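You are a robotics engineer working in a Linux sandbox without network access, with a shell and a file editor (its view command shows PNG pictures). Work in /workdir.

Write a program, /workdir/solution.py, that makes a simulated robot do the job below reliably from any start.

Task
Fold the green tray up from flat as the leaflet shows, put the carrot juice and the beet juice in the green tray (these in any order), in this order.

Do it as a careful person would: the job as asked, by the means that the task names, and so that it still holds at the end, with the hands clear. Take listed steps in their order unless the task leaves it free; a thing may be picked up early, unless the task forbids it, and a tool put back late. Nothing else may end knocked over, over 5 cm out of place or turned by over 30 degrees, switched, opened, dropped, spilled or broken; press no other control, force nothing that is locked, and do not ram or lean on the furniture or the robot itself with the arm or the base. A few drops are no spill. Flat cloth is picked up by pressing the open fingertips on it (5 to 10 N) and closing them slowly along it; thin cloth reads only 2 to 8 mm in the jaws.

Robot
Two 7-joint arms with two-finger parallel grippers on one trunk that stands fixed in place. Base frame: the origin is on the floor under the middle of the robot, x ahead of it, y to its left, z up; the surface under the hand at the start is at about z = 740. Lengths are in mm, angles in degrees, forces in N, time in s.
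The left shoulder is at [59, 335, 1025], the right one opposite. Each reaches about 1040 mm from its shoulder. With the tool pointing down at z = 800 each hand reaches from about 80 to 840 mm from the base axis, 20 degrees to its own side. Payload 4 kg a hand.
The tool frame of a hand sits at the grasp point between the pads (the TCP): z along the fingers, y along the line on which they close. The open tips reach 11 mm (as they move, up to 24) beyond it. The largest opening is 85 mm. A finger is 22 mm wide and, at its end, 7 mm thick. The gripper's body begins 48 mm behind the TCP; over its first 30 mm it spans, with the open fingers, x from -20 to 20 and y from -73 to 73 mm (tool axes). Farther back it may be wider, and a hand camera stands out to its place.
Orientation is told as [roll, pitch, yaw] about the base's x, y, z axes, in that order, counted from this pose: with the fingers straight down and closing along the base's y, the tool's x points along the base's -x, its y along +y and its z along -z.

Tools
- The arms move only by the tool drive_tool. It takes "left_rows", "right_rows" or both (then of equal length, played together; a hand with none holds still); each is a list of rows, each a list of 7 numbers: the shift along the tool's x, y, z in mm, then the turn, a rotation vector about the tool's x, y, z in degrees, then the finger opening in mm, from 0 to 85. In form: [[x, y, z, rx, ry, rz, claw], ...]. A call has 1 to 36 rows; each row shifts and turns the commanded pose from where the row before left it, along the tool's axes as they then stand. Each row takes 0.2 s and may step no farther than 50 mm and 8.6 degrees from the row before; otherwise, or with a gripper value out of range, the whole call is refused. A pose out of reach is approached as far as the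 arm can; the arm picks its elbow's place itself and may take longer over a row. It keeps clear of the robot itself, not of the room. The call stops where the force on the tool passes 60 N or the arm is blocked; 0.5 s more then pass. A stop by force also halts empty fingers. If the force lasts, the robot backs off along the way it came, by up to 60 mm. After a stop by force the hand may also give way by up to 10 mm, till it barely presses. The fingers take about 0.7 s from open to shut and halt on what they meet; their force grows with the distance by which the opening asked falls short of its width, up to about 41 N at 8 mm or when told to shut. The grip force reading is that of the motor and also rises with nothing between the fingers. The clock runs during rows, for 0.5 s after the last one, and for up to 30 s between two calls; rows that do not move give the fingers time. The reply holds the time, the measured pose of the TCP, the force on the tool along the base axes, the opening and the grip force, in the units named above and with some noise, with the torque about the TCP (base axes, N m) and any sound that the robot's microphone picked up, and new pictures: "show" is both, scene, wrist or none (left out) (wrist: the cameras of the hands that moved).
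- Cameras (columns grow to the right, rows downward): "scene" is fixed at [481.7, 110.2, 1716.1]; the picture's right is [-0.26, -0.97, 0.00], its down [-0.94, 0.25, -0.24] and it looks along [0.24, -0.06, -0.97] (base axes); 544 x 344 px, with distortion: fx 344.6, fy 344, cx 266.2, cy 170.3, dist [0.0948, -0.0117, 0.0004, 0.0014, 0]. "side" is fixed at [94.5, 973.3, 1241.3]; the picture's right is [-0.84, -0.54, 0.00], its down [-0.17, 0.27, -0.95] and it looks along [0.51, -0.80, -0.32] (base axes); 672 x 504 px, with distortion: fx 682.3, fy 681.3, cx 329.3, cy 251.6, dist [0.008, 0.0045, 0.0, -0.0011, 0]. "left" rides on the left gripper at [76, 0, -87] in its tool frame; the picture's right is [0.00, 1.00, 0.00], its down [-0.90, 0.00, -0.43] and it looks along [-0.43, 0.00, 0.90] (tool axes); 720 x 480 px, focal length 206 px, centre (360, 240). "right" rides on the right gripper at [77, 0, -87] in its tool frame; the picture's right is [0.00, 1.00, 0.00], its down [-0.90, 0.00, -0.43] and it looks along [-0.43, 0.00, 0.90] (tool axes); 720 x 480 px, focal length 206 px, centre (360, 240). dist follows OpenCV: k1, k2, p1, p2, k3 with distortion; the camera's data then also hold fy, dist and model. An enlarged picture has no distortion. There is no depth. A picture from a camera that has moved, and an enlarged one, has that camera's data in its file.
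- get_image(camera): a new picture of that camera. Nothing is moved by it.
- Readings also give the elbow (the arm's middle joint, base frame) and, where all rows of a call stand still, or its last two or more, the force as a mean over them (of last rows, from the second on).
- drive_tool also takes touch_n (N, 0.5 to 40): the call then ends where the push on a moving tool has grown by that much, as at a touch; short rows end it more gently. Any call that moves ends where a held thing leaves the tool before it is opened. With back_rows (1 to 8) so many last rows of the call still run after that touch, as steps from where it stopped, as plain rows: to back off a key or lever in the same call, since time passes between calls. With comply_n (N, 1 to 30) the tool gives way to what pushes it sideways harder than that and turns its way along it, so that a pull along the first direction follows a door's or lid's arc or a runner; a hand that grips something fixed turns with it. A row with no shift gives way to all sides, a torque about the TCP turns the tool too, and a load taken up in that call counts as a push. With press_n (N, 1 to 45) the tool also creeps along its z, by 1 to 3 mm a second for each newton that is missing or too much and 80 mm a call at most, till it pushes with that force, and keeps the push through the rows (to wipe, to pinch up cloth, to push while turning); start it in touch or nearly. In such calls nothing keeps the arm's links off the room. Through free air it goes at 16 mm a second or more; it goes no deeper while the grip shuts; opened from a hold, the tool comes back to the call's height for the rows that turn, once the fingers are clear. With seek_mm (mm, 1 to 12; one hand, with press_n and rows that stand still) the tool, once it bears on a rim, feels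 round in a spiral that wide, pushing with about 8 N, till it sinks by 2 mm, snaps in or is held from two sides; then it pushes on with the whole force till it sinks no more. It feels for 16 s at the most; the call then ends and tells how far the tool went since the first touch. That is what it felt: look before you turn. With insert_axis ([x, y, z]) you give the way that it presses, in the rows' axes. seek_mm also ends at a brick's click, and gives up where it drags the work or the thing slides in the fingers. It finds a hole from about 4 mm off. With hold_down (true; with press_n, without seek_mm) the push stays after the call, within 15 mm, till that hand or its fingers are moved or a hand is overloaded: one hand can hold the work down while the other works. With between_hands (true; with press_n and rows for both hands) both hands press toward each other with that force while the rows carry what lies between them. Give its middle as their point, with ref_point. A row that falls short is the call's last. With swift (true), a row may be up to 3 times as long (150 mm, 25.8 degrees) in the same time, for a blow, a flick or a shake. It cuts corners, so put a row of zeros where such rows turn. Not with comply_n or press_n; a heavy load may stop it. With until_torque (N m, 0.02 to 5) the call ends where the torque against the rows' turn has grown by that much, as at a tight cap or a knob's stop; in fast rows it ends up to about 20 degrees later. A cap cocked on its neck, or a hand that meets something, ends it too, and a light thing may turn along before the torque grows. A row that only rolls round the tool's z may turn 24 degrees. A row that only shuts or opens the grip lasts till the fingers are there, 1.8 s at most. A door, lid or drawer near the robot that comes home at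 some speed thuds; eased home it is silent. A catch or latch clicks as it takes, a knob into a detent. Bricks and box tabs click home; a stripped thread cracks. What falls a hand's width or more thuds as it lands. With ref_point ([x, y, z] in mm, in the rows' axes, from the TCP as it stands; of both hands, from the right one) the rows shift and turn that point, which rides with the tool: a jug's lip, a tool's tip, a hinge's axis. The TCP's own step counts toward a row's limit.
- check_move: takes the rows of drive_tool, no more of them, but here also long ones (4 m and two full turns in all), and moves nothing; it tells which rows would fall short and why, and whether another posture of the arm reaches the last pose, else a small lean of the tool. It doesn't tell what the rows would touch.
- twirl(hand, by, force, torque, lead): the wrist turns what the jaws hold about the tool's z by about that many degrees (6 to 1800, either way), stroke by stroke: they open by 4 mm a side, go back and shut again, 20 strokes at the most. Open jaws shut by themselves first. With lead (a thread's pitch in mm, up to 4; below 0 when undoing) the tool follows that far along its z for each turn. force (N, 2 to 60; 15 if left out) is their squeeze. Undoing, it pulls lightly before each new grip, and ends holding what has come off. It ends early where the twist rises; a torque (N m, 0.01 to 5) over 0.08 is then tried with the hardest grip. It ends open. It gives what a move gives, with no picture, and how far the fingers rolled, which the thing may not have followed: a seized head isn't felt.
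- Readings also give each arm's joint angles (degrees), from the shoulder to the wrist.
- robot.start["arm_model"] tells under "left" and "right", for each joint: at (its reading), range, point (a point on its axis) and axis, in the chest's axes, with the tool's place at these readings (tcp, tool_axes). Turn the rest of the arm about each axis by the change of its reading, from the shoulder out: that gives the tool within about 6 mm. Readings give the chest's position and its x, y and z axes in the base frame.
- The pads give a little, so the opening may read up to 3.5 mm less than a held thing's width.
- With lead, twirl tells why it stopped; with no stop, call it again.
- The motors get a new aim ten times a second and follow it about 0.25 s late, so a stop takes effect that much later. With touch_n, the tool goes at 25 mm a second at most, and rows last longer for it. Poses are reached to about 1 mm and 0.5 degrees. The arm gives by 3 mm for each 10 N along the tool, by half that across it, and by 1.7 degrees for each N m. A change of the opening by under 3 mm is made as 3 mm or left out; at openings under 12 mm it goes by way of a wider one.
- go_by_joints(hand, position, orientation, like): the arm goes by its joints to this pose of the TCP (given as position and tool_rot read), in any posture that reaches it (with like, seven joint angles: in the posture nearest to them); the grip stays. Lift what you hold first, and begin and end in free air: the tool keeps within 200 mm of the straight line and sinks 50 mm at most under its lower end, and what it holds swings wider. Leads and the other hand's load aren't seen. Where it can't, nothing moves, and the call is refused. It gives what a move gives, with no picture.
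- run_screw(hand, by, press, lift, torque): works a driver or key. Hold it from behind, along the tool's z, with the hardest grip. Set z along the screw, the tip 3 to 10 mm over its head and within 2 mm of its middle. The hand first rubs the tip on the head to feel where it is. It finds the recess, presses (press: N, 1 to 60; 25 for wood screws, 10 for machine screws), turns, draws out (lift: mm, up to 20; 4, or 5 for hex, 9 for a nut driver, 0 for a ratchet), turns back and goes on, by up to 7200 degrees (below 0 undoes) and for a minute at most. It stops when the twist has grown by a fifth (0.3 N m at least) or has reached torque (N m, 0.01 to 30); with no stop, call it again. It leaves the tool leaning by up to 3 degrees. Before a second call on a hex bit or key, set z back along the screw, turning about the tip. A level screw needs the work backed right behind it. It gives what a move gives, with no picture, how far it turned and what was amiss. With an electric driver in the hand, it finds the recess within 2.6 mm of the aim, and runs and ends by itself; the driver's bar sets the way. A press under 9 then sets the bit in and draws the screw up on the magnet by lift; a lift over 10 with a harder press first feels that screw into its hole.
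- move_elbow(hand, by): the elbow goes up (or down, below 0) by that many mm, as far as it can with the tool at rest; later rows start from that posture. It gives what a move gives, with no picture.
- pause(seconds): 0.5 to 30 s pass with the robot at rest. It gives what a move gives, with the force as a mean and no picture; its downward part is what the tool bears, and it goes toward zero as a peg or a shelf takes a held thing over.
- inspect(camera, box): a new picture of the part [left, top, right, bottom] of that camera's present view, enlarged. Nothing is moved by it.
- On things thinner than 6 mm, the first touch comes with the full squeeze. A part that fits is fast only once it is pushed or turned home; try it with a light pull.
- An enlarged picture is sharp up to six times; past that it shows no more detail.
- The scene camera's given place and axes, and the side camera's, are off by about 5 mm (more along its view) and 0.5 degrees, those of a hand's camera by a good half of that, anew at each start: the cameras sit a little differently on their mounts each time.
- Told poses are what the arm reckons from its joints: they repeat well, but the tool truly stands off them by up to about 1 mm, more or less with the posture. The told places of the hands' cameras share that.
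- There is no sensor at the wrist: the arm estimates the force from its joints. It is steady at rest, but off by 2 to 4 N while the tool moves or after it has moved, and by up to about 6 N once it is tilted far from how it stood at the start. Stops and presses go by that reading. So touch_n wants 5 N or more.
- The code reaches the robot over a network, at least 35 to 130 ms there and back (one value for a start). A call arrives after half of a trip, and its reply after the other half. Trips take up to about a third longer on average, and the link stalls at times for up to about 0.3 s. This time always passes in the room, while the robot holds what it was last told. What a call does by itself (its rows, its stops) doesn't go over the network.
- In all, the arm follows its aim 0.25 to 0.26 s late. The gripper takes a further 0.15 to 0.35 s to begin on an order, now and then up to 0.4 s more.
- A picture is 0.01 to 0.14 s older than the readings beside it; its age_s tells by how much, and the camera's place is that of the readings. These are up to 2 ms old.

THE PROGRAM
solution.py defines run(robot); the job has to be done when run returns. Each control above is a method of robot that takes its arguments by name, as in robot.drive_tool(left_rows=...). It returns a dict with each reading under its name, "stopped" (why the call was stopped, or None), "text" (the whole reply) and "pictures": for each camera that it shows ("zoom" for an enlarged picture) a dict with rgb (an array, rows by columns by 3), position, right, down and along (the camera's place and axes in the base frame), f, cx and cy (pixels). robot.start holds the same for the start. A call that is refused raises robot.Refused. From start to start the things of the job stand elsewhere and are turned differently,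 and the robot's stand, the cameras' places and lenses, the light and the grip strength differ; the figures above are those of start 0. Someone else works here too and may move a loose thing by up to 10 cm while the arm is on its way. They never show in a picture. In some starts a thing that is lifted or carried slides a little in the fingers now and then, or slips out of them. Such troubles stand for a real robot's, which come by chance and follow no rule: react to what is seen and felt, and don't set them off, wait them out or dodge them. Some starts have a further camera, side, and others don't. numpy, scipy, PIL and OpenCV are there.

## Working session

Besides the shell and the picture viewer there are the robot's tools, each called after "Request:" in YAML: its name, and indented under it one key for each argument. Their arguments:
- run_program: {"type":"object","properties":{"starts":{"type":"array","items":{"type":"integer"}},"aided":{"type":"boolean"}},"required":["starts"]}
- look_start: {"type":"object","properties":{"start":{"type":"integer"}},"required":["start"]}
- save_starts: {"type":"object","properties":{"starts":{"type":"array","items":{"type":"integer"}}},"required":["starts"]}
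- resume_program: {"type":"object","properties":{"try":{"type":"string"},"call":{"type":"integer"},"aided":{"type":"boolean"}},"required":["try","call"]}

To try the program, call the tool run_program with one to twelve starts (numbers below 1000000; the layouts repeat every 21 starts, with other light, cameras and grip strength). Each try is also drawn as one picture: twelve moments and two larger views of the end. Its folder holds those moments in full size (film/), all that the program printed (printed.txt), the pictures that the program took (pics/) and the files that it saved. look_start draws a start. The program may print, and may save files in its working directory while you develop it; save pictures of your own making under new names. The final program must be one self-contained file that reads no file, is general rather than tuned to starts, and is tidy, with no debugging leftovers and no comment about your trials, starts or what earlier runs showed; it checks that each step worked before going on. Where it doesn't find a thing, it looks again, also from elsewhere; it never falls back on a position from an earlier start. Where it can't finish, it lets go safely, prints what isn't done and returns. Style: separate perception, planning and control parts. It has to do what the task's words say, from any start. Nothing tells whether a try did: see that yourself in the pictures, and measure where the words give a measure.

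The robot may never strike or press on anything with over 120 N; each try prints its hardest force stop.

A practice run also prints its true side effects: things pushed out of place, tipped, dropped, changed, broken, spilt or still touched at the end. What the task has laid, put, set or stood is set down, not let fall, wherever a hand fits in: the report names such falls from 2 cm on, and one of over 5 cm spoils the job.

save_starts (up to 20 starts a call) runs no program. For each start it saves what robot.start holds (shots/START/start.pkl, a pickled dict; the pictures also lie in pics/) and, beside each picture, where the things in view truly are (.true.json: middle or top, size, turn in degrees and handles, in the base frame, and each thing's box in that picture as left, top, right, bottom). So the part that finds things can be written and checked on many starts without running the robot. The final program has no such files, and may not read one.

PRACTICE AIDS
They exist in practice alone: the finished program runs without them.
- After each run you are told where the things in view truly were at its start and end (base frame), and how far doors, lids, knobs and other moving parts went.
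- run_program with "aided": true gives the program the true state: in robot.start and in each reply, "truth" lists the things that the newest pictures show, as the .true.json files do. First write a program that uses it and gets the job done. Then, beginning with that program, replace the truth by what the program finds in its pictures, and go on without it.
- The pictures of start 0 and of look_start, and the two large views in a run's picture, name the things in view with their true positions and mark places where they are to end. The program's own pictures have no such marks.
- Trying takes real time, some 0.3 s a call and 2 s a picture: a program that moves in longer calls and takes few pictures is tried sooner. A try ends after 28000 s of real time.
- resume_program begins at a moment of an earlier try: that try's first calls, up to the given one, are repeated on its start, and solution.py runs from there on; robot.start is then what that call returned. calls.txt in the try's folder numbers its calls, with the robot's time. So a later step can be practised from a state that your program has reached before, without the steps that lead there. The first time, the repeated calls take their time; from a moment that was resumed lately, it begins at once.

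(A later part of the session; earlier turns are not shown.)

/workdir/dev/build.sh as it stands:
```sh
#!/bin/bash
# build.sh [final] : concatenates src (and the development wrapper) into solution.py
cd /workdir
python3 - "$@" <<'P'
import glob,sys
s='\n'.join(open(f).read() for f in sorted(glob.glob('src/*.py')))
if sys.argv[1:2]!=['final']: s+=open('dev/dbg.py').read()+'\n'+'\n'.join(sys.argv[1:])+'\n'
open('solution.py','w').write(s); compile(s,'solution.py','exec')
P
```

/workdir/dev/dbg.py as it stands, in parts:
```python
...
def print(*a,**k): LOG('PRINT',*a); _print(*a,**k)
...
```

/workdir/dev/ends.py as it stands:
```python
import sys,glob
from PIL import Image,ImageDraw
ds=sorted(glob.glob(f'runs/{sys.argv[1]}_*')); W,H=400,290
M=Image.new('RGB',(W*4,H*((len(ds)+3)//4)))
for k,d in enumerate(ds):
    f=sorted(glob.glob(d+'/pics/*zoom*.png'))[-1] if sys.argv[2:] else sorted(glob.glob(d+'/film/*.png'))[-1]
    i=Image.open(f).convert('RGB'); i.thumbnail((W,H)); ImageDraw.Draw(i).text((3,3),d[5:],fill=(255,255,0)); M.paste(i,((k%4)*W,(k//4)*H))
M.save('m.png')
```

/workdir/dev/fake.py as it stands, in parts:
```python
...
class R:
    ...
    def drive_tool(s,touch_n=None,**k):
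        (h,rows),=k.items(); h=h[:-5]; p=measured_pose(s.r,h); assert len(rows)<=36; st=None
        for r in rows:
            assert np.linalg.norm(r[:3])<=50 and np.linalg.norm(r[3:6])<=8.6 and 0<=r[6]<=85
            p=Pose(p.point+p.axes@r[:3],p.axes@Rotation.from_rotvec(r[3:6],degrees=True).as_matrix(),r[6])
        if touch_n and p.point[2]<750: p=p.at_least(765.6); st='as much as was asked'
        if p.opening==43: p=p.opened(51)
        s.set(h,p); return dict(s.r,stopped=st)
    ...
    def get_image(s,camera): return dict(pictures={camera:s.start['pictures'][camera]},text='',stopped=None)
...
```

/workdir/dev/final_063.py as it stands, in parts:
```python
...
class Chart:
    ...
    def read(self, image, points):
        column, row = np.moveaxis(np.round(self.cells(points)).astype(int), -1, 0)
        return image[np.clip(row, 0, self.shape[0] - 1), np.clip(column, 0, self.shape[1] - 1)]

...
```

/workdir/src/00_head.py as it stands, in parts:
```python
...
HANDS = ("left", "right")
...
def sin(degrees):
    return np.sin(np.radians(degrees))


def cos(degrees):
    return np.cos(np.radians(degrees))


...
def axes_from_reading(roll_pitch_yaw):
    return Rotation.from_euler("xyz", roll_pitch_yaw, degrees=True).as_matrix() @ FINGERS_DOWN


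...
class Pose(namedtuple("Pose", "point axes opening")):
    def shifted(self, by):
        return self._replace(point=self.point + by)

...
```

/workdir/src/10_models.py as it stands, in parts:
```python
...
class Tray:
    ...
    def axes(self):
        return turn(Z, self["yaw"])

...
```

Request:
resume_program:
  try: "066_start57"
  call: 77
  aided: true

```text
start 57: the program ran to its end; ended at 125 s after 20 calls; force stops 0; side effects: gift is still touched; gift front is still touched; picture: runs/067_start57/film.png
truly, at the start (base frame, mm): green tray middle [667.0, -54.0, 741.0], turned -99.0 degrees; carrot juice middle [908.0, 96.0, 806.0], turned -71.0 degrees; green tray inside top [671.0, -54.0, 742.0], turned -99.0 degrees; beet juice middle [894.0, -10.0, 806.0], turned 97.0 degrees; green tray right front ear middle [569.0, -152.0, 741.0], turned to -0.0 degrees (shut 90.0, open 0.0); green tray left front ear middle [606.0, 71.0, 741.0], turned to -0.0 degrees (shut 90.0, open 0.0); green tray right inner wall middle [639.0, -225.0, 741.0], turned to -0.0 degrees (shut 90.0, open 0.0); green tray right wall top middle [643.0, -197.0, 741.0], turned to -0.0 degrees (shut 90.0, open 0.0); green tray left inner wall middle [695.0, 117.0, 741.0], turned to -0.0 degrees (shut 90.0, open 0.0); green tray right outer wall middle [648.0, -169.0, 741.0], turned to 0.0 degrees (shut 90.0, open 0.0); green tray left wall top middle [691.0, 90.0, 741.0], turned to -0.0 degrees (shut 90.0, open 0.0); green tray left outer wall middle [686.0, 62.0, 741.0], turned to 0.0 degrees (shut 90.0, open 0.0); juicing bowl middle [690.0, -379.0, 776.0], turned 0.0 degrees; green tray front wall middle [586.0, -40.0, 741.0], turned to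 -0.0 degrees (shut 90.0, open 0.0); green tray right back ear middle [728.0, -178.0, 741.0], turned to 0.0 degrees (shut 90.0, open 0.0); wiper cage middle [625.0, -513.0, 765.0], turned -90.0 degrees
truly, at the end (base frame, mm): green tray middle [609.0, 36.0, 741.0], turned -100.0 degrees; carrot juice middle [908.0, 96.0, 806.0], turned -71.0 degrees; green tray inside top [613.0, 35.0, 742.0], turned -100.0 degrees; beet juice middle [894.0, -10.0, 806.0], turned 97.0 degrees; green tray front wall middle [579.0, 42.0, 747.0], turned to 165.8 degrees (shut 90.0, open 0.0); green tray back wall middle [690.0, 21.0, 741.0], turned to 0.0 degrees (shut 90.0, open 0.0); green tray left front ear middle [588.0, 133.0, 770.0], turned to -82.0 degrees (shut 90.0, open 0.0); green tray right outer wall middle [588.0, -79.0, 741.0], turned to 0.0 degrees (shut 90.0, open 0.0); green tray right back ear middle [668.0, -89.0, 741.0], turned to 0.0 degrees (shut 90.0, open 0.0); green tray right front ear middle [555.0, -47.0, 770.0], turned to -82.0 degrees (shut 90.0, open 0.0); green tray left outer wall middle [630.0, 151.0, 741.0], turned to 0.3 degrees (shut 90.0, open 0.0); green tray right wall top middle [583.0, -107.0, 741.0], turned to 0.0 degrees (shut 90.0, open 0.0); green tray left wall top middle [635.0, 179.0, 741.0], turned to -0.0 degrees (shut 90.0, open 0.0); green tray right inner wall middle [578.0, -134.0, 741.0], turned to 0.0 degrees (shut 90.0, open 0.0); green tray left back ear middle [709.0, 133.0, 741.0], turned to 0.0 degrees (shut 90.0, open 0.0); green tray left inner wall middle [640.0, 206.0, 741.0], turned to -0.0 degrees (shut 90.0, open 0.0)
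truly, parts that move: green tray right front ear turns from 90 (shut) to 0 (open) degrees: -0 at the start, -82 to 0.1 on the way, -82 at the end; green tray left front ear turns from 90 (shut) to 0 (open) degrees: -0 at the start, -82 to 0.1 on the way, -82 at the end; green tray right inner wall turns from 90 (shut) to 0 (open) degrees: -0 at the start, -0 to -0 on the way, 0 at the end; green tray right wall top turns from 90 (shut) to 0 (open) degrees: -0 at the start, -0 to -0 on the way, 0 at the end; green tray left inner wall turns from 90 (shut) to 0 (open) degrees: -0 at the start, -0 to -0 on the way, -0 at the end; green tray right outer wall turns from 90 (shut) to 0 (open) degrees: 0 at the start, 0 to 0 on the way, 0 at the end; green tray left wall top turns from 90 (shut) to 0 (open) degrees: -0 at the start, -0 to -0 on the way, -0 at the end; green tray left outer wall turns from 90 (shut) to 0 (open) degrees: 0 at the start, 0 to 0.3 on the way, 0.3 at the end
start [584.9, 63.3, 778.2] [-6.3, 1.4, 8.8] | [634.3, -12.0, 762.7] [-4.3, -3.6, 18.4] [0.31, -0.55, -0.14] [609.0, 36.0, 741.0] [162.4, -72.4] None
0 [585.1, 63.3, 777.7] [-7.2, 1.9, 10.3] | [634.3, -12.0, 762.7] [-4.4, -3.5, 18.4] [0.31, -0.57, -0.14] [609.0, 36.0, 741.0] [163.1, -74.3] None
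1 [584.9, 63.4, 777.4] [-7.7, 2.3, 11.9] | [634.3, -12.0, 762.7] [-4.2, -3.5, 18.1] [0.32, -0.56, -0.14] [609.0, 36.0, 741.0] [163.7, -76.2] None
2 [585.2, 63.4, 776.5] [-8.5, 2.8, 14.8] | [634.3, -12.0, 762.7] [-4.2, -3.4, 18.2] [0.32, -0.58, -0.13] [609.0, 36.0, 741.0] [164.3, -78.1] None
3 [585.3, 63.3, 776.2] [-9.3, 3.2, 16.6] | [634.3, -12.0, 762.7] [-4.1, -3.5, 18.0] [0.33, -0.58, -0.12] [609.0, 36.0, 741.0] [164.7, -79.8] None
4 [585.3, 61.1, 776.3] [-9.6, 1.8, 19.7] | [634.4, -12.0, 762.6] [-3.9, -3.2, 17.9] [0.29, -0.57, -0.12] [609.0, 36.0, 741.0] [165.0, -81.9] None
5 [585.5, 61.1, 775.4] [-9.9, 2.0, 20.4] | [634.4, -12.0, 762.6] [-3.8, -3.3, 17.9] [0.31, -0.56, -0.12] [609.0, 36.0, 741.0] [165.2, -82.0] None
6 [585.4, 61.1, 775.1] [-9.6, 2.7, 23.5] | [634.4, -12.0, 762.6] [-3.7, -3.1, 17.7] [0.3, -0.58, -0.11] [609.0, 36.0, 741.0] [165.4, -82.0] None
7 [585.5, 61.0, 775.0] [-10.0, 3.0, 24.8] | [634.4, -12.0, 762.6] [-3.7, -3.3, 17.7] [0.31, -0.58, -0.11] [609.0, 36.0, 741.0] [165.5, -82.0] None
8 [585.5, 60.9, 774.5] [-11.4, 3.6, 28.4] | [634.4, -12.0, 762.6] [-3.4, -3.0, 17.5] [0.3, -0.58, -0.13] [609.0, 36.0, 741.0] [165.8, -82.0] None
```

```bash
cd /workdir; cat > solution.py <<'E'
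import numpy as np
def run(robot):
    r=robot.start
    def show(tag,r):
        T={t['name']:t for t in robot.get_image(camera='right').get('truth',[])}
        print(tag,r['left_position'],r['left_force'],'|',r['right_position'],r['right_force'],T.get('green tray',{}).get('centre'),[T.get('green tray '+n,{}).get('now') for n in ('front wall','right front ear')],r['right_elbow'],r['stopped'])
    for i in range(5):
        r=robot.drive_tool(left_rows=[[-.53,0,3.7,0,0,0,20]]*3); show(i,r)
        if r['stopped']: print(r['text']); break
        r=robot.drive_tool(left_rows=[[3,0,-7,0,0,0,20]]*5)
        r=robot.drive_tool(left_rows=[[-(15-1.59)/4,0,(35-11.1)/4,0,0,0,20]]*4); show(i,r)
        if r['stopped']: print(r['text']); break
E
```

```text
(no output)
```

Request:
resume_program:
  try: "066_start57"
  call: 77
  aided: true

```text
start 57: the program ran to its end; ended at 118 s after 2 calls; force stops 1, the hardest at 60 N; side effects: gift is still touched; gift front is still touched; picture: runs/068_start57/film.png
truly, at the start (base frame, mm): green tray middle [667.0, -54.0, 741.0], turned -99.0 degrees; carrot juice middle [908.0, 96.0, 806.0], turned -71.0 degrees; green tray inside top [671.0, -54.0, 742.0], turned -99.0 degrees; beet juice middle [894.0, -10.0, 806.0], turned 97.0 degrees; green tray right front ear middle [569.0, -152.0, 741.0], turned to -0.0 degrees (shut 90.0, open 0.0); green tray left front ear middle [606.0, 71.0, 741.0], turned to -0.0 degrees (shut 90.0, open 0.0); green tray right inner wall middle [639.0, -225.0, 741.0], turned to -0.0 degrees (shut 90.0, open 0.0); green tray right wall top middle [643.0, -197.0, 741.0], turned to -0.0 degrees (shut 90.0, open 0.0); green tray left inner wall middle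 [695.0, 117.0, 741.0], turned to -0.0 degrees (shut 90.0, open 0.0); green tray right outer wall middle [648.0, -169.0, 741.0], turned to 0.0 degrees (shut 90.0, open 0.0); green tray left wall top middle [691.0, 90.0, 741.0], turned to -0.0 degrees (shut 90.0, open 0.0); green tray left outer wall middle [686.0, 62.0, 741.0], turned to 0.0 degrees (shut 90.0, open 0.0); juicing bowl middle [690.0, -379.0, 776.0], turned 0.0 degrees; green tray front wall middle [586.0, -40.0, 741.0], turned to -0.0 degrees (shut 90.0, open 0.0); green tray right back ear middle [728.0, -178.0, 741.0], turned to 0.0 degrees (shut 90.0, open 0.0); wiper cage middle [625.0, -513.0, 765.0], turned -90.0 degrees
truly, at the end (base frame, mm): green tray middle [612.0, 36.0, 741.0], turned -100.0 degrees; carrot juice middle [908.0, 96.0, 806.0], turned -71.0 degrees; green tray inside top [616.0, 35.0, 742.0], turned -100.0 degrees; beet juice middle [894.0, -10.0, 806.0], turned 97.0 degrees; green tray front wall middle [582.0, 42.0, 749.0], turned to 161.3 degrees (shut 90.0, open 0.0); green tray back wall middle [693.0, 22.0, 741.0], turned to 0.5 degrees (shut 90.0, open 0.0); green tray left front ear middle [590.0, 138.0, 771.0], turned to -71.7 degrees (shut 90.0, open 0.0); green tray right outer wall middle [592.0, -79.0, 741.0], turned to 0.8 degrees (shut 90.0, open 0.0); green tray right back ear middle [672.0, -89.0, 742.0], turned to 0.9 degrees (shut 90.0, open 0.0); green tray right front ear middle [556.0, -51.0, 771.0], turned to -71.7 degrees (shut 90.0, open 0.0); green tray left outer wall middle [633.0, 151.0, 741.0], turned to 0.3 degrees (shut 90.0, open 0.0); green tray right wall top middle [587.0, -107.0, 742.0], turned to 0.0 degrees (shut 90.0, open 0.0);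 green tray left wall top middle [638.0, 179.0, 741.0], turned to 0.0 degrees (shut 90.0, open 0.0); green tray right inner wall middle [582.0, -134.0, 742.0], turned to -0.0 degrees (shut 90.0, open 0.0); green tray left back ear middle [712.0, 133.0, 741.0], turned to 0.2 degrees (shut 90.0, open 0.0); green tray left inner wall middle [643.0, 207.0, 741.0], turned to 0.0 degrees (shut 90.0, open 0.0)
truly, parts that move: green tray right front ear turns from 90 (shut) to 0 (open) degrees: -0 at the start, -72.2 to -0 on the way, -71.7 at the end; green tray left front ear turns from 90 (shut) to 0 (open) degrees: -0 at the start, -72.2 to -0 on the way, -71.7 at the end; green tray right inner wall turns from 90 (shut) to 0 (open) degrees: -0 at the start, -0 to -0 on the way, -0 at the end; green tray right wall top turns from 90 (shut) to 0 (open) degrees: -0 at the start, -0 to -0 on the way, 0 at the end; green tray left inner wall turns from 90 (shut) to 0 (open) degrees: -0 at the start, -0 to -0 on the way, 0 at the end; green tray right outer wall turns from 90 (shut) to 0 (open) degrees: 0 at the start, 0 to 0.8 on the way, 0.8 at the end; green tray left wall top turns from 90 (shut) to 0 (open) degrees: -0 at the start, -0 to -0 on the way, 0 at the end; green tray left outer wall turns from 90 (shut) to 0 (open) degrees: 0 at the start, 0 to 0.3 on the way, 0.3 at the end
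0 [588.1, 63.7, 779.0] [-3.0, 2.2, 4.6] | [634.7, -12.2, 763.8] [-2.9, -1.1, 0.4] [612.0, 36.0, 741.0] [161.2, -71.7] [449.9, -433.9, 1144.3] stopped in row 3 (right hand): the force on the tool passed its limit at 60 N (the readings are from after the stop); the commanded pose is now the measured one
clock: 118.4
left_position: [588.1, 63.7, 779.0]
left_tool_rot: [0.2, -0.4, -9.8]
left_force: [-3.0, 2.2, 4.6]
left_ft_torque: [0.02, -0.23, -0.01]
left_opening: 19.6
left_grasp_force: 0.3
left_joint angles: [8.4, 60.1, -39.1, 72.2, 39.3, 60.7, 137.7]
left_elbow: [420.1, 284.1, 1238.0]
right_position: [634.7, -12.2, 763.8]
right_tool_rot: [36.1, -0.5, -9.8]
right_force: [-2.9, -1.1, 0.4]
right_ft_torque: [0.13, -0.6, -0.15]
right_opening: 0.0
right_grasp_force: 19.7
right_joint angles: [-13.7, 74.4, -60.0, 80.6, 43.5, 32.8, 129.5]
right_elbow: [449.9, -433.9, 1144.3]
left joints allow a turn about the tool's z of: [50.0, -360.0]
chest position: [-0.2, -0.1, 1024.9]
chest axes: [[1.0, 0.0, 0.0003], [0.0, 1.0, 0.0], [-0.0003, 0.0, 1.0]]
stops so far: 1, the hardest at 60 N
stopped in row 3 (right hand): the force on the tool passed its limit at 60 N (the readings are from after the stop); the commanded pose is now the measured one
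```

```bash
cd /workdir; cat src/00_head.py > solution.py; cat >> solution.py <<'E'
def run(robot):
    R=[robot.start]
    pose=lambda h:Pose(np.array(R[0][h+'_position']),axes_from_reading(R[0][h+'_tool_rot']),0)
    aim={h:pose(h) for h in HANDS}; aim['left']=aim['left'].shifted(-6*Z); aim['right']=aim['right'].shifted(-16*Z+0*U)
    L0=aim['left']; H0=pose('right')
    def go(h,ps,op):
        rows=[]; a=aim[h]
        for b in ps: rows.append([float(v) for v in (*a.axes.T@(b.point-a.point),0,0,0,op)]); a=b
        R[0]=robot.drive_tool(**{h+'_rows':rows}); aim[h]=a
        if R[0]['stopped']:
            for k in HANDS: aim[k]=pose(k)
        return R[0]['stopped']
    away=-L0.axes[:,0]
    arc=lambda a:L0.shifted(away*(-41*cos(a)-40.4)+Z*(41*sin(a)+1-cos(a)-9.1))
    def hold(depth):
        go('left',[arc(150),arc(130)],20)
        go('right',[aim['right'].shifted(18*Z)]*2,0)
        for k in HANDS: aim[k]=pose(k)
        go('right',[H0.shifted(6*Z)]+[H0.shifted((2.5-depth)*Z)]*3,0)
    for depth in (13,9,17):
        hold(depth); out=[]
        for i in range(12):
            f=R[0]['right_force'][2]
            s=go('left',[arc(a) for a in (140,150,160,170)],20) or go('left',[arc(170).shifted(-k*3.7*Z) for k in (1,2,3)],20)
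            out.append(f"{f:.0f}{'!'+s[15:25] if s else ''}")
            if s: hold(depth)
            else: go('left',[arc(a) for a in (160,145,130)],20)
        T={t['name']:t for t in robot.get_image(camera='scene').get('truth',[])}
        print(depth,out,T.get('green tray',{}).get('centre'))
E
```

```text
(no output)
```

Request:
resume_program:
  try: "066_start57"
  call: 77
  aided: true

```text
start 57: the program ran to its end; ended at 261 s after 120 calls; force stops 0; side effects: gift is still touched; gift front is still touched; picture: runs/069_start57/film.png
truly, at the start (base frame, mm): green tray middle [667.0, -54.0, 741.0], turned -99.0 degrees; carrot juice middle [908.0, 96.0, 806.0], turned -71.0 degrees; green tray inside top [671.0, -54.0, 742.0], turned -99.0 degrees; beet juice middle [894.0, -10.0, 806.0], turned 97.0 degrees; green tray right front ear middle [569.0, -152.0, 741.0], turned to -0.0 degrees (shut 90.0, open 0.0); green tray left front ear middle [606.0, 71.0, 741.0], turned to -0.0 degrees (shut 90.0, open 0.0); green tray right inner wall middle [639.0, -225.0, 741.0], turned to -0.0 degrees (shut 90.0, open 0.0); green tray right wall top middle [643.0, -197.0, 741.0], turned to -0.0 degrees (shut 90.0, open 0.0); green tray left inner wall middle [695.0, 117.0, 741.0], turned to -0.0 degrees (shut 90.0, open 0.0); green tray right outer wall middle [648.0, -169.0, 741.0], turned to 0.0 degrees (shut 90.0, open 0.0); green tray left wall top middle [691.0, 90.0, 741.0], turned to -0.0 degrees (shut 90.0, open 0.0); green tray left outer wall middle [686.0, 62.0, 741.0], turned to 0.0 degrees (shut 90.0, open 0.0); juicing bowl middle [690.0, -379.0, 776.0], turned 0.0 degrees; green tray front wall middle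 [586.0, -40.0, 741.0], turned to -0.0 degrees (shut 90.0, open 0.0); green tray right back ear middle [728.0, -178.0, 741.0], turned to 0.0 degrees (shut 90.0, open 0.0); wiper cage middle [625.0, -513.0, 765.0], turned -90.0 degrees
truly, at the end (base frame, mm): green tray middle [629.0, 35.0, 741.0], turned -102.0 degrees; carrot juice middle [908.0, 96.0, 806.0], turned -71.0 degrees; green tray inside top [633.0, 34.0, 742.0], turned -102.0 degrees; beet juice middle [894.0, -10.0, 806.0], turned 97.0 degrees; green tray front wall middle [578.0, 46.0, 767.0], turned to 98.2 degrees (shut 90.0, open 0.0); green tray right outer wall middle [605.0, -80.0, 741.0], turned to 0.5 degrees (shut 90.0, open 0.0); green tray back wall middle [710.0, 17.0, 741.0], turned to 0.4 degrees (shut 90.0, open 0.0); green tray left front ear middle [585.0, 153.0, 768.0], turned to -42.9 degrees (shut 90.0, open 0.0); green tray right back ear middle [684.0, -93.0, 742.0], turned to 1.0 degrees (shut 90.0, open 0.0); green tray right wall top middle [599.0, -107.0, 742.0], turned to -0.0 degrees (shut 90.0, open 0.0); green tray right front ear middle [539.0, -54.0, 768.0], turned to -42.9 degrees (shut 90.0, open 0.0); green tray left outer wall middle [654.0, 149.0, 741.0], turned to 0.1 degrees (shut 90.0, open 0.0); green tray right inner wall middle [593.0, -134.0, 742.0], turned to -0.0 degrees (shut 90.0, open 0.0); green tray left wall top middle [660.0, 177.0, 741.0], turned to -0.0 degrees (shut 90.0, open 0.0); green tray left back ear middle [732.0, 128.0, 741.0], turned to 0.1 degrees (shut 90.0, open 0.0); green tray left inner wall middle [666.0, 204.0, 741.0], turned to -0.0 degrees (shut 90.0, open 0.0)
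truly, parts that move: green tray right front ear turns from 90 (shut) to 0 (open) degrees: -0 at the start, -78.9 to -0 on the way, -42.9 at the end; green tray left front ear turns from 90 (shut) to 0 (open) degrees: -0 at the start, -78.9 to -0 on the way, -42.9 at the end; green tray right inner wall turns from 90 (shut) to 0 (open) degrees: -0 at the start, -0 to -0 on the way, -0 at the end; green tray right wall top turns from 90 (shut) to 0 (open) degrees: -0 at the start, -0 to -0 on the way, -0 at the end; green tray left inner wall turns from 90 (shut) to 0 (open) degrees: -0 at the start, -0 to -0 on the way, -0 at the end; green tray right outer wall turns from 90 (shut) to 0 (open) degrees: 0 at the start, 0 to 0.7 on the way, 0.5 at the end; green tray left wall top turns from 90 (shut) to 0 (open) degrees: -0 at the start, -0 to -0 on the way, -0 at the end; green tray left outer wall turns from 90 (shut) to 0 (open) degrees: 0 at the start, 0 to 0.1 on the way, 0.1 at the end
13 ['13', '-0', '1', '0', '0', '0', '0', '0', '0', '0', '0', '0'] [615.0, 36.0, 741.0]
9 ['10', '10', '10', '10', '10', '10', '10', '10', '10', '10', '10', '10'] [627.0, 34.0, 741.0]
17 ['22', '22', '22', '22', '22', '22', '22', '22', '22', '22', '22', '22'] [629.0, 35.0, 741.0]
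```

```bash
cd /workdir; python3 dev/ends.py 064; dev/build.sh final; cmp solution.py dev/final_063.py && echo same
```

```text
same
```

View /workdir/m.png

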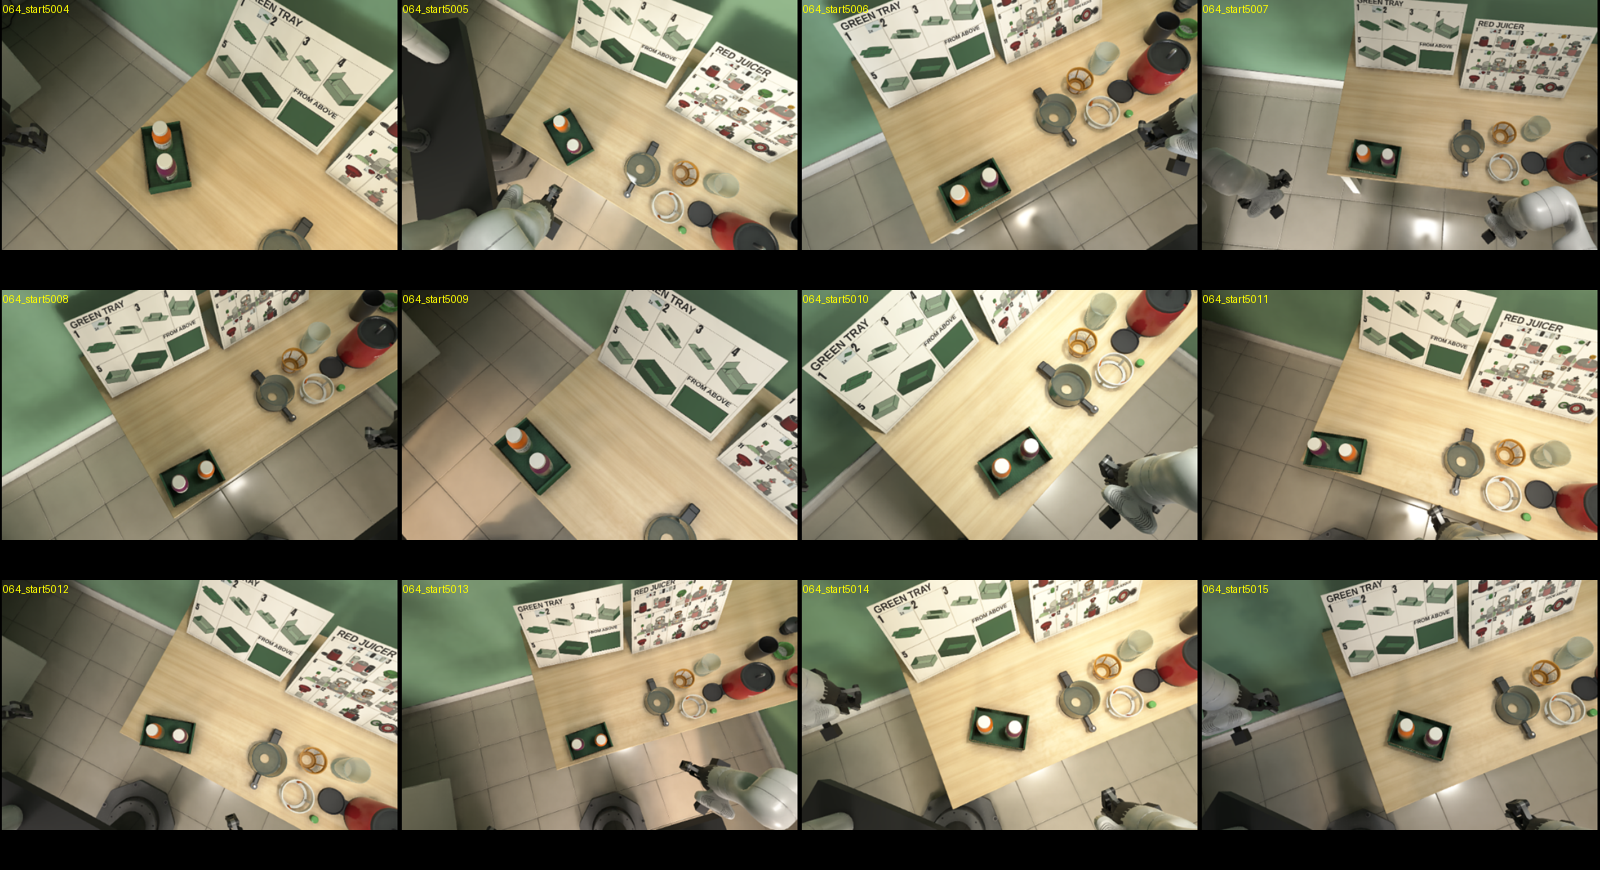

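```bash
cd /workdir && cmp solution.py dev/final_063.py && echo same && wc -l solution.py && python3 -c "import ast;ast.parse(open('solution.py').read());print('ok')" && grep -nE "open\(|pickle|truth|np\.load|imread|imwrite" solution.py | head
```

```text
same
1956 solution.py
ok
```

Request:
run_program:
  starts: [70011,70012,70013,70014,70015,70016,70017,70018,70019,70020,70024,70029]

```text
start 70011: the program ran to its end; ended at 723 s after 397 calls; force stops 0; side effects: none; picture: runs/070_start70011/film.png
truly, at the start (base frame, mm): green tray middle [672.0, 78.0, 741.0], turned -97.0 degrees; carrot juice middle [849.0, 94.0, 806.0], turned -85.0 degrees; green tray inside top [675.0, 77.0, 742.0], turned -97.0 degrees; beet juice middle [840.0, -119.0, 806.0], turned -163.0 degrees; green tray left front ear middle [605.0, 200.0, 741.0], turned to -0.0 degrees (shut 90.0, open 0.0); green tray front wall middle [590.0, 88.0, 741.0], turned to -0.0 degrees (shut 90.0, open 0.0); green tray left wall top middle [689.0, 222.0, 741.0], turned to -0.0 degrees (shut 90.0, open 0.0); green tray left inner wall middle [692.0, 250.0, 741.0], turned to -0.0 degrees (shut 90.0, open 0.0); green tray left outer wall middle [686.0, 194.0, 741.0], turned to 0.0 degrees (shut 90.0, open 0.0); juicing bowl middle [640.0, -279.0, 776.0], turned 0.0 degrees; green tray right front ear middle [578.0, -24.0, 741.0], turned to -0.0 degrees (shut 90.0, open 0.0); wiper cage middle [575.0, -413.0, 765.0], turned -90.0 degrees; green tray right inner wall middle [651.0, -94.0, 741.0], turned to -0.0 degrees (shut 90.0, open 0.0); green tray left back ear middle [765.0, 180.0, 741.0], turned to 0.0 degrees (shut 90.0, open 0.0); green tray right wall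 top middle [654.0, -66.0, 741.0], turned to -0.0 degrees (shut 90.0, open 0.0); green tray right outer wall middle [657.0, -38.0, 741.0], turned to 0.0 degrees (shut 90.0, open 0.0)
truly, at the end (base frame, mm): green tray middle [566.0, 104.0, 741.0], turned -96.0 degrees; carrot juice middle [563.0, 57.0, 808.0], turned -87.0 degrees; green tray inside top [570.0, 103.0, 742.0], turned -96.0 degrees; beet juice middle [573.0, 152.0, 808.0], turned -178.0 degrees; wiper cage middle [575.0, -413.0, 765.0], turned -90.0 degrees; green tray left wall top middle [576.0, 192.0, 793.0], turned to 88.5 degrees (shut 90.0, open 0.0); green tray left front ear middle [544.0, 195.0, 766.0], turned to 89.5 degrees (shut 90.0, open 0.0); green tray left outer wall middle [576.0, 194.0, 767.0], turned to 89.5 degrees (shut 90.0, open 0.0); green tray left inner wall middle [575.0, 189.0, 768.0], turned to 90.6 degrees (shut 90.0, open 0.0); green tray front wall middle [510.0, 110.0, 767.0], turned to 89.4 degrees (shut 90.0, open 0.0); green tray left back ear middle [607.0, 188.0, 766.0], turned to 89.5 degrees (shut 90.0, open 0.0); juicing bowl middle [640.0, -279.0, 776.0], turned 0.0 degrees; cone strainer middle [706.0, -412.0, 768.0], turned -90.0 degrees; green tray back wall middle [622.0, 98.0, 767.0], turned to 89.4 degrees (shut 90.0, open 0.0); green tray right wall top middle [557.0, 15.0, 793.0], turned to 89.7 degrees (shut 90.0, open 0.0); green tray right front ear middle [525.0, 19.0, 766.0], turned to 89.5 degrees (shut 90.0, open 0.0)
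truly, parts that move: green tray left front ear turns from 90 (shut) to 0 (open) degrees: -0 at the start, -75.3 to 159.5 on the way, 89.5 at the end; green tray front wall turns from 90 (shut) to 0 (open) degrees: -0 at the start, -0 to 164.5 on the way, 89.4 at the end; green tray left wall top turns from 90 (shut) to 0 (open) degrees: -0 at the start, -0 to 104 on the way, 88.5 at the end; green tray left inner wall turns from 90 (shut) to 0 (open) degrees: -0 at the start, -0 to 105.4 on the way, 90.6 at the end; green tray left outer wall turns from 90 (shut) to 0 (open) degrees: 0 at the start, 0 to 90.5 on the way, 89.5 at the end; green tray right front ear turns from 90 (shut) to 0 (open) degrees: -0 at the start, -75.3 to 164.5 on the way, 89.5 at the end; green tray right inner wall turns from 90 (shut) to 0 (open) degrees: -0 at the start, -0.9 to 107.3 on the way, 89.5 at the end; green tray left back ear turns from 90 (shut) to 0 (open) degrees: 0 at the start, -74.3 to 160.8 on the way, 89.5 at the end
Could not put the juice in the tray yet: stopped in row 5 (left hand): the held thing left the tool; the commanded pose is now the measured one.
The tray is folded and holds both juices.

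start 70012: the program ran to its end; ended at 643 s after 355 calls; force stops 0; side effects: none; picture: runs/070_start70012/film.png
truly, at the start (base frame, mm): green tray middle [642.0, -21.0, 741.0], turned 90.0 degrees; carrot juice middle [868.0, 172.0, 806.0], turned 3.0 degrees; green tray inside top [638.0, -21.0, 742.0], turned 90.0 degrees; beet juice middle [873.0, -134.0, 806.0], turned -173.0 degrees; green tray right back ear middle [562.0, 92.0, 741.0], turned to -0.0 degrees (shut 90.0, open 0.0); green tray right inner wall middle [642.0, 152.0, 741.0], turned to -0.0 degrees (shut 90.0, open 0.0); green tray right wall top middle [642.0, 124.0, 741.0], turned to -0.0 degrees (shut 90.0, open 0.0); green tray right outer wall middle [642.0, 96.0, 741.0], turned to 0.0 degrees (shut 90.0, open 0.0); green tray left back ear middle [561.0, -134.0, 741.0], turned to 0.0 degrees (shut 90.0, open 0.0); green tray back wall middle [560.0, -21.0, 741.0], turned to -0.0 degrees (shut 90.0, open 0.0); green tray left inner wall middle [641.0, -194.0, 741.0], turned to -0.0 degrees (shut 90.0, open 0.0); green tray left wall top middle [641.0, -167.0, 741.0], turned to -0.0 degrees (shut 90.0, open 0.0); green tray left outer wall middle [641.0, -138.0, 741.0], turned to 0.0 degrees (shut 90.0, open 0.0); green tray right front ear middle [723.0, 91.0, 741.0], turned to -0.0 degrees (shut 90.0, open 0.0); juicing bowl middle [690.0, -279.0, 776.0], turned 0.0 degrees; green tray left front ear middle [722.0, -134.0, 741.0], turned to -0.0 degrees (shut 90.0, open 0.0)
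truly, at the end (base frame, mm): green tray middle [606.0, 102.0, 741.0], turned 79.0 degrees; carrot juice middle [615.0, 149.0, 808.0], turned 3.0 degrees; green tray inside top [602.0, 103.0, 742.0], turned 79.0 degrees; beet juice middle [598.0, 55.0, 808.0], turned -173.0 degrees; green tray right back ear middle [591.0, 195.0, 766.0], turned to 89.5 degrees (shut 90.0, open 0.0); green tray right wall top middle [623.0, 190.0, 793.0], turned to 89.0 degrees (shut 90.0, open 0.0); wiper cage middle [625.0, -413.0, 765.0], turned -90.0 degrees; green tray right outer wall middle [623.0, 192.0, 767.0], turned to 89.5 degrees (shut 90.0, open 0.0); green tray right inner wall middle [622.0, 187.0, 767.0], turned to 90.2 degrees (shut 90.0, open 0.0); green tray back wall middle [551.0, 113.0, 767.0], turned to 89.4 degrees (shut 90.0, open 0.0); green tray right front ear middle [654.0, 184.0, 766.0], turned to 89.5 degrees (shut 90.0, open 0.0); juicing bowl middle [690.0, -279.0, 776.0], turned 0.0 degrees; green tray left back ear middle [559.0, 21.0, 766.0], turned to 89.5 degrees (shut 90.0, open 0.0); green tray left wall top middle [590.0, 15.0, 793.0], turned to 88.8 degrees (shut 90.0, open 0.0); green tray front wall middle [662.0, 92.0, 767.0], turned to 89.4 degrees (shut 90.0, open 0.0); cone strainer middle [756.0, -412.0, 768.0], turned -90.0 degrees
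truly, parts that move: green tray right back ear turns from 90 (shut) to 0 (open) degrees: -0 at the start, -76.7 to 160.2 on the way, 89.5 at the end; green tray right inner wall turns from 90 (shut) to 0 (open) degrees: -0 at the start, -0.2 to 107.7 on the way, 90.2 at the end; green tray right wall top turns from 90 (shut) to 0 (open) degrees: -0 at the start, -0 to 102.5 on the way, 89 at the end; green tray right outer wall turns from 90 (shut) to 0 (open) degrees: 0 at the start, 0 to 90.5 on the way, 89.5 at the end; green tray left back ear turns from 90 (shut) to 0 (open) degrees: 0 at the start, -76.7 to 172 on the way, 89.5 at the end; green tray back wall turns from 90 (shut) to 0 (open) degrees: -0 at the start, -0 to 165.2 on the way, 89.4 at the end; green tray left inner wall turns from 90 (shut) to 0 (open) degrees: -0 at the start, -0 to 107.4 on the way, 90.4 at the end; green tray left wall top turns from 90 (shut) to 0 (open) degrees: -0 at the start, -0 to 103.2 on the way, 88.8 at the end
The tray is folded and holds both juices.

start 70013: the program ran to its end; ended at 663 s after 363 calls; force stops 0; side effects: none; picture: runs/070_start70013/film.png
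truly, at the start (base frame, mm): green tray middle [643.0, 119.0, 741.0], turned 98.0 degrees; carrot juice middle [831.0, 219.0, 806.0], turned 90.0 degrees; green tray inside top [639.0, 118.0, 742.0], turned 98.0 degrees; beet juice middle [800.0, 10.0, 806.0], turned -12.0 degrees; green tray left back ear middle [578.0, -4.0, 741.0], turned to 0.0 degrees (shut 90.0, open 0.0); green tray left inner wall middle [666.0, -53.0, 741.0], turned to -0.0 degrees (shut 90.0, open 0.0); green tray left wall top middle [662.0, -25.0, 741.0], turned to -0.0 degrees (shut 90.0, open 0.0); juicing bowl middle [640.0, -229.0, 776.0], turned 0.0 degrees; green tray left outer wall middle [658.0, 3.0, 741.0], turned to 0.0 degrees (shut 90.0, open 0.0); green tray back wall middle [561.0, 108.0, 741.0], turned to -0.0 degrees (shut 90.0, open 0.0); green tray right back ear middle [548.0, 220.0, 741.0], turned to -0.0 degrees (shut 90.0, open 0.0); green tray left front ear middle [737.0, 18.0, 741.0], turned to -0.0 degrees (shut 90.0, open 0.0); green tray right inner wall middle [620.0, 291.0, 741.0], turned to -0.0 degrees (shut 90.0, open 0.0); wiper cage middle [575.0, -363.0, 765.0], turned -90.0 degrees; green tray right wall top middle [623.0, 263.0, 741.0], turned to -0.0 degrees (shut 90.0, open 0.0); green tray right outer wall middle [627.0, 235.0, 741.0], turned to 0.0 degrees (shut 90.0, open 0.0)
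truly, at the end (base frame, mm): green tray middle [561.0, 119.0, 741.0], turned 85.0 degrees; carrot juice middle [565.0, 165.0, 808.0], turned 89.0 degrees; green tray inside top [557.0, 119.0, 742.0], turned 85.0 degrees; beet juice middle [557.0, 74.0, 808.0], turned -11.0 degrees; green tray right wall top middle [569.0, 207.0, 793.0], turned to 89.5 degrees (shut 90.0, open 0.0); wiper cage middle [575.0, -363.0, 765.0], turned -90.0 degrees; green tray right back ear middle [537.0, 210.0, 766.0], turned to 89.5 degrees (shut 90.0, open 0.0); green tray right outer wall middle [569.0, 210.0, 767.0], turned to 89.5 degrees (shut 90.0, open 0.0); green tray right inner wall middle [569.0, 204.0, 767.0], turned to 89.7 degrees (shut 90.0, open 0.0); green tray back wall middle [505.0, 124.0, 767.0], turned to 89.4 degrees (shut 90.0, open 0.0); green tray right front ear middle [601.0, 204.0, 766.0], turned to 89.5 degrees (shut 90.0, open 0.0); juicing bowl middle [640.0, -229.0, 776.0], turned 0.0 degrees; cone strainer middle [706.0, -362.0, 768.0], turned -90.0 degrees; green tray front wall middle [617.0, 114.0, 767.0], turned to 89.4 degrees (shut 90.0, open 0.0); green tray left wall top middle [553.0, 30.0, 793.0], turned to 88.8 degrees (shut 90.0, open 0.0); motor base middle [615.0, -602.0, 822.0], turned -90.0 degrees
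truly, parts that move: green tray left back ear turns from 90 (shut) to 0 (open) degrees: 0 at the start, -75.6 to 167 on the way, 89.5 at the end; green tray left inner wall turns from 90 (shut) to 0 (open) degrees: -0 at the start, -0 to 107.4 on the way, 90.4 at the end; green tray left wall top turns from 90 (shut) to 0 (open) degrees: -0 at the start, -0 to 104.1 on the way, 88.8 at the end; green tray left outer wall turns from 90 (shut) to 0 (open) degrees: 0 at the start, 0 to 90.5 on the way, 89.5 at the end; green tray back wall turns from 90 (shut) to 0 (open) degrees: -0 at the start, -0 to 164.6 on the way, 89.4 at the end; green tray right back ear turns from 90 (shut) to 0 (open) degrees: -0 at the start, -75.6 to 161.1 on the way, 89.5 at the end; green tray left front ear turns from 90 (shut) to 0 (open) degrees: -0 at the start, -74.9 to 168.6 on the way, 89.5 at the end; green tray right inner wall turns from 90 (shut) to 0 (open) degrees: -0 at the start, -0 to 107.4 on the way, 89.7 at the end
The tray is folded and holds both juices.

start 70014: the program ran to its end; ended at 638 s after 389 calls; force stops 0; side effects: none; picture: runs/070_start70014/film.png
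truly, at the start (base frame, mm): green tray middle [631.0, 41.0, 741.0], turned -64.0 degrees; carrot juice middle [831.0, 12.0, 806.0], turned -10.0 degrees; green tray inside top [635.0, 43.0, 742.0], turned -64.0 degrees; beet juice middle [784.0, -115.0, 807.0], turned -164.0 degrees; green tray left inner wall middle [556.0, 197.0, 741.0], turned to -0.0 degrees (shut 90.0, open 0.0); green tray left wall top middle [568.0, 172.0, 741.0], turned to -0.0 degrees (shut 90.0, open 0.0); green tray left outer wall middle [580.0, 147.0, 741.0], turned to 0.0 degrees (shut 90.0, open 0.0); green tray left front ear middle [510.0, 108.0, 741.0], turned to -0.0 degrees (shut 90.0, open 0.0); wiper cage middle [575.0, -363.0, 765.0], turned -90.0 degrees; juicing bowl middle [640.0, -229.0, 776.0], turned 0.0 degrees; green tray left back ear middle [654.0, 178.0, 741.0], turned to 0.0 degrees (shut 90.0, open 0.0); green tray right front ear middle [608.0, -95.0, 741.0], turned to -0.0 degrees (shut 90.0, open 0.0); green tray front wall middle [557.0, 6.0, 741.0], turned to -0.0 degrees (shut 90.0, open 0.0); cone strainer middle [706.0, -362.0, 768.0], turned -90.0 degrees; green tray back wall middle [705.0, 77.0, 741.0], turned to 0.1 degrees (shut 90.0, open 0.0); green tray right inner wall middle [706.0, -115.0, 741.0], turned to -0.0 degrees (shut 90.0, open 0.0)
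truly, at the end (base frame, mm): green tray middle [549.0, 122.0, 741.0], turned -81.0 degrees; carrot juice middle [556.0, 77.0, 808.0], turned -9.0 degrees; green tray inside top [553.0, 123.0, 742.0], turned -81.0 degrees; beet juice middle [544.0, 169.0, 808.0], turned -165.0 degrees; green tray left wall top middle [536.0, 210.0, 793.0], turned to 88.9 degrees (shut 90.0, open 0.0); green tray left front ear middle [504.0, 205.0, 766.0], turned to 89.5 degrees (shut 90.0, open 0.0); wiper cage middle [575.0, -363.0, 765.0], turned -90.0 degrees; green tray left outer wall middle [535.0, 212.0, 767.0], turned to 89.5 degrees (shut 90.0, open 0.0); green tray left inner wall middle [536.0, 207.0, 767.0], turned to 90.3 degrees (shut 90.0, open 0.0); green tray left back ear middle [567.0, 215.0, 766.0], turned to 89.5 degrees (shut 90.0, open 0.0); green tray front wall middle [493.0, 114.0, 767.0], turned to 89.4 degrees (shut 90.0, open 0.0); juicing bowl middle [640.0, -229.0, 776.0], turned 0.0 degrees; green tray back wall middle [604.0, 131.0, 767.0], turned to 89.3 degrees (shut 90.0, open 0.0); cone strainer middle [706.0, -362.0, 768.0], turned -90.0 degrees; green tray right wall top middle [562.0, 34.0, 793.0], turned to 89.2 degrees (shut 90.0, open 0.0); motor base middle [615.0, -602.0, 822.0], turned -90.0 degrees
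truly, parts that move: green tray left inner wall turns from 90 (shut) to 0 (open) degrees: -0 at the start, -0 to 106.8 on the way, 90.3 at the end; green tray left wall top turns from 90 (shut) to 0 (open) degrees: -0 at the start, -0 to 103 on the way, 88.9 at the end; green tray left outer wall turns from 90 (shut) to 0 (open) degrees: 0 at the start, 0 to 90.5 on the way, 89.5 at the end; green tray left front ear turns from 90 (shut) to 0 (open) degrees: -0 at the start, -76.4 to 159.6 on the way, 89.5 at the end; green tray left back ear turns from 90 (shut) to 0 (open) degrees: 0 at the start, -75.1 to 160.8 on the way, 89.5 at the end; green tray right front ear turns from 90 (shut) to 0 (open) degrees: -0 at the start, -76.4 to 167.7 on the way, 89.5 at the end; green tray front wall turns from 90 (shut) to 0 (open) degrees: -0 at the start, -0.1 to 164.9 on the way, 89.4 at the end; green tray back wall turns from 90 (shut) to 0 (open) degrees: 0.1 at the start, 0 to 164.5 on the way, 89.3 at the end
The tray is folded and holds both juices.

start 70015: the program ran to its end; ended at 617 s after 359 calls; force stops 0; side effects: none; picture: runs/070_start70015/film.png
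truly, at the start (base frame, mm): green tray middle [674.0, -51.0, 741.0], turned -76.0 degrees; carrot juice middle [856.0, 5.0, 806.0], turned 82.0 degrees; green tray inside top [678.0, -50.0, 742.0], turned -76.0 degrees; beet juice middle [811.0, -260.0, 806.0], turned 156.0 degrees; green tray right front ear middle [623.0, -179.0, 741.0], turned to -0.0 degrees (shut 90.0, open 0.0); green tray left front ear middle [569.0, 40.0, 741.0], turned to -0.0 degrees (shut 90.0, open 0.0); juicing bowl middle [640.0, -379.0, 776.0], turned 0.0 degrees; green tray front wall middle [594.0, -70.0, 741.0], turned to -0.0 degrees (shut 90.0, open 0.0); green tray left inner wall middle [633.0, 117.0, 741.0], turned to -0.0 degrees (shut 90.0, open 0.0); green tray left wall top middle [640.0, 90.0, 741.0], turned to -0.0 degrees (shut 90.0, open 0.0); green tray right wall top middle [709.0, -192.0, 741.0], turned to -0.0 degrees (shut 90.0, open 0.0); green tray left outer wall middle [647.0, 63.0, 741.0], turned to 0.0 degrees (shut 90.0, open 0.0); green tray right outer wall middle [702.0, -164.0, 741.0], turned to 0.0 degrees (shut 90.0, open 0.0); green tray right inner wall middle [715.0, -219.0, 741.0], turned to -0.0 degrees (shut 90.0, open 0.0); wiper cage middle [575.0, -513.0, 765.0], turned -90.0 degrees; green tray left back ear middle [726.0, 78.0, 741.0], turned to 0.0 degrees (shut 90.0, open 0.0)
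truly, at the end (base frame, mm): green tray middle [554.0, -72.0, 741.0], turned -90.0 degrees; carrot juice middle [553.0, -25.0, 808.0], turned 82.0 degrees; green tray inside top [558.0, -72.0, 742.0], turned -90.0 degrees; beet juice middle [553.0, -117.0, 808.0], turned 161.0 degrees; green tray right wall top middle [554.0, -161.0, 793.0], turned to 88.4 degrees (shut 90.0, open 0.0); green tray right front ear middle [522.0, -161.0, 766.0], turned to 89.5 degrees (shut 90.0, open 0.0); green tray right outer wall middle [554.0, -164.0, 767.0], turned to 89.5 degrees (shut 90.0, open 0.0); green tray right inner wall middle [554.0, -158.0, 768.0], turned to 90.8 degrees (shut 90.0, open 0.0); green tray right back ear middle [585.0, -161.0, 766.0], turned to 89.5 degrees (shut 90.0, open 0.0); wiper cage middle [575.0, -513.0, 765.0], turned -90.0 degrees; juicing bowl middle [640.0, -379.0, 776.0], turned 0.0 degrees; green tray front wall middle [498.0, -72.0, 767.0], turned to 89.4 degrees (shut 90.0, open 0.0); green tray back wall middle [610.0, -73.0, 767.0], turned to 89.4 degrees (shut 90.0, open 0.0); green tray left wall top middle [554.0, 16.0, 793.0], turned to 88.5 degrees (shut 90.0, open 0.0); green tray left front ear middle [523.0, 16.0, 766.0], turned to 89.5 degrees (shut 90.0, open 0.0); green tray left outer wall middle [554.0, 19.0, 767.0], turned to 89.5 degrees (shut 90.0, open 0.0)
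truly, parts that move: green tray right front ear turns from 90 (shut) to 0 (open) degrees: -0 at the start, -75.5 to 172 on the way, 89.5 at the end; green tray left front ear turns from 90 (shut) to 0 (open) degrees: -0 at the start, -75.5 to 162.7 on the way, 89.5 at the end; green tray front wall turns from 90 (shut) to 0 (open) degrees: -0 at the start, -0 to 164.5 on the way, 89.4 at the end; green tray left inner wall turns from 90 (shut) to 0 (open) degrees: -0 at the start, -0 to 106.2 on the way, 90.7 at the end; green tray left wall top turns from 90 (shut) to 0 (open) degrees: -0 at the start, -0 to 103.4 on the way, 88.5 at the end; green tray right wall top turns from 90 (shut) to 0 (open) degrees: -0 at the start, -0 to 103.8 on the way, 88.4 at the end; green tray left outer wall turns from 90 (shut) to 0 (open) degrees: 0 at the start, 0 to 90.5 on the way, 89.5 at the end; green tray right outer wall turns from 90 (shut) to 0 (open) degrees: 0 at the start, 0 to 90.5 on the way, 89.5 at the end
The tray is folded and holds both juices.

start 70016: the program ran to its end; ended at 686 s after 365 calls; force stops 0; side effects: none; picture: runs/070_start70016/film.png
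truly, at the start (base frame, mm): green tray middle [570.0, -16.0, 741.0], turned -35.0 degrees; carrot juice middle [671.0, 206.0, 806.0], turned -88.0 degrees; green tray inside top [573.0, -13.0, 742.0], turned -35.0 degrees; beet juice middle [849.0, -43.0, 806.0], turned -91.0 degrees; green tray front wall middle [524.0, -84.0, 741.0], turned to -0.0 degrees (shut 90.0, open 0.0); green tray right front ear middle [617.0, -147.0, 741.0], turned to -0.0 degrees (shut 90.0, open 0.0); green tray left front ear middle [432.0, -18.0, 741.0], turned to -0.0 degrees (shut 90.0, open 0.0); green tray right outer wall middle [666.0, -83.0, 741.0], turned to 0.0 degrees (shut 90.0, open 0.0); green tray right wall top middle [690.0, -99.0, 741.0], turned to -0.0 degrees (shut 90.0, open 0.0); green tray right inner wall middle [713.0, -115.0, 741.0], turned to -0.0 degrees (shut 90.0, open 0.0); green tray left outer wall middle [474.0, 50.0, 741.0], turned to 0.0 degrees (shut 90.0, open 0.0); green tray left wall top middle [451.0, 66.0, 741.0], turned to -0.0 degrees (shut 90.0, open 0.0); green tray back wall middle [617.0, 51.0, 741.0], turned to -0.0 degrees (shut 90.0, open 0.0); green tray right back ear middle [709.0, -14.0, 741.0], turned to 0.0 degrees (shut 90.0, open 0.0); juicing bowl middle [791.0, -240.0, 776.0], turned 45.0 degrees; green tray left inner wall middle [428.0, 82.0, 741.0], turned to -0.0 degrees (shut 90.0, open 0.0)
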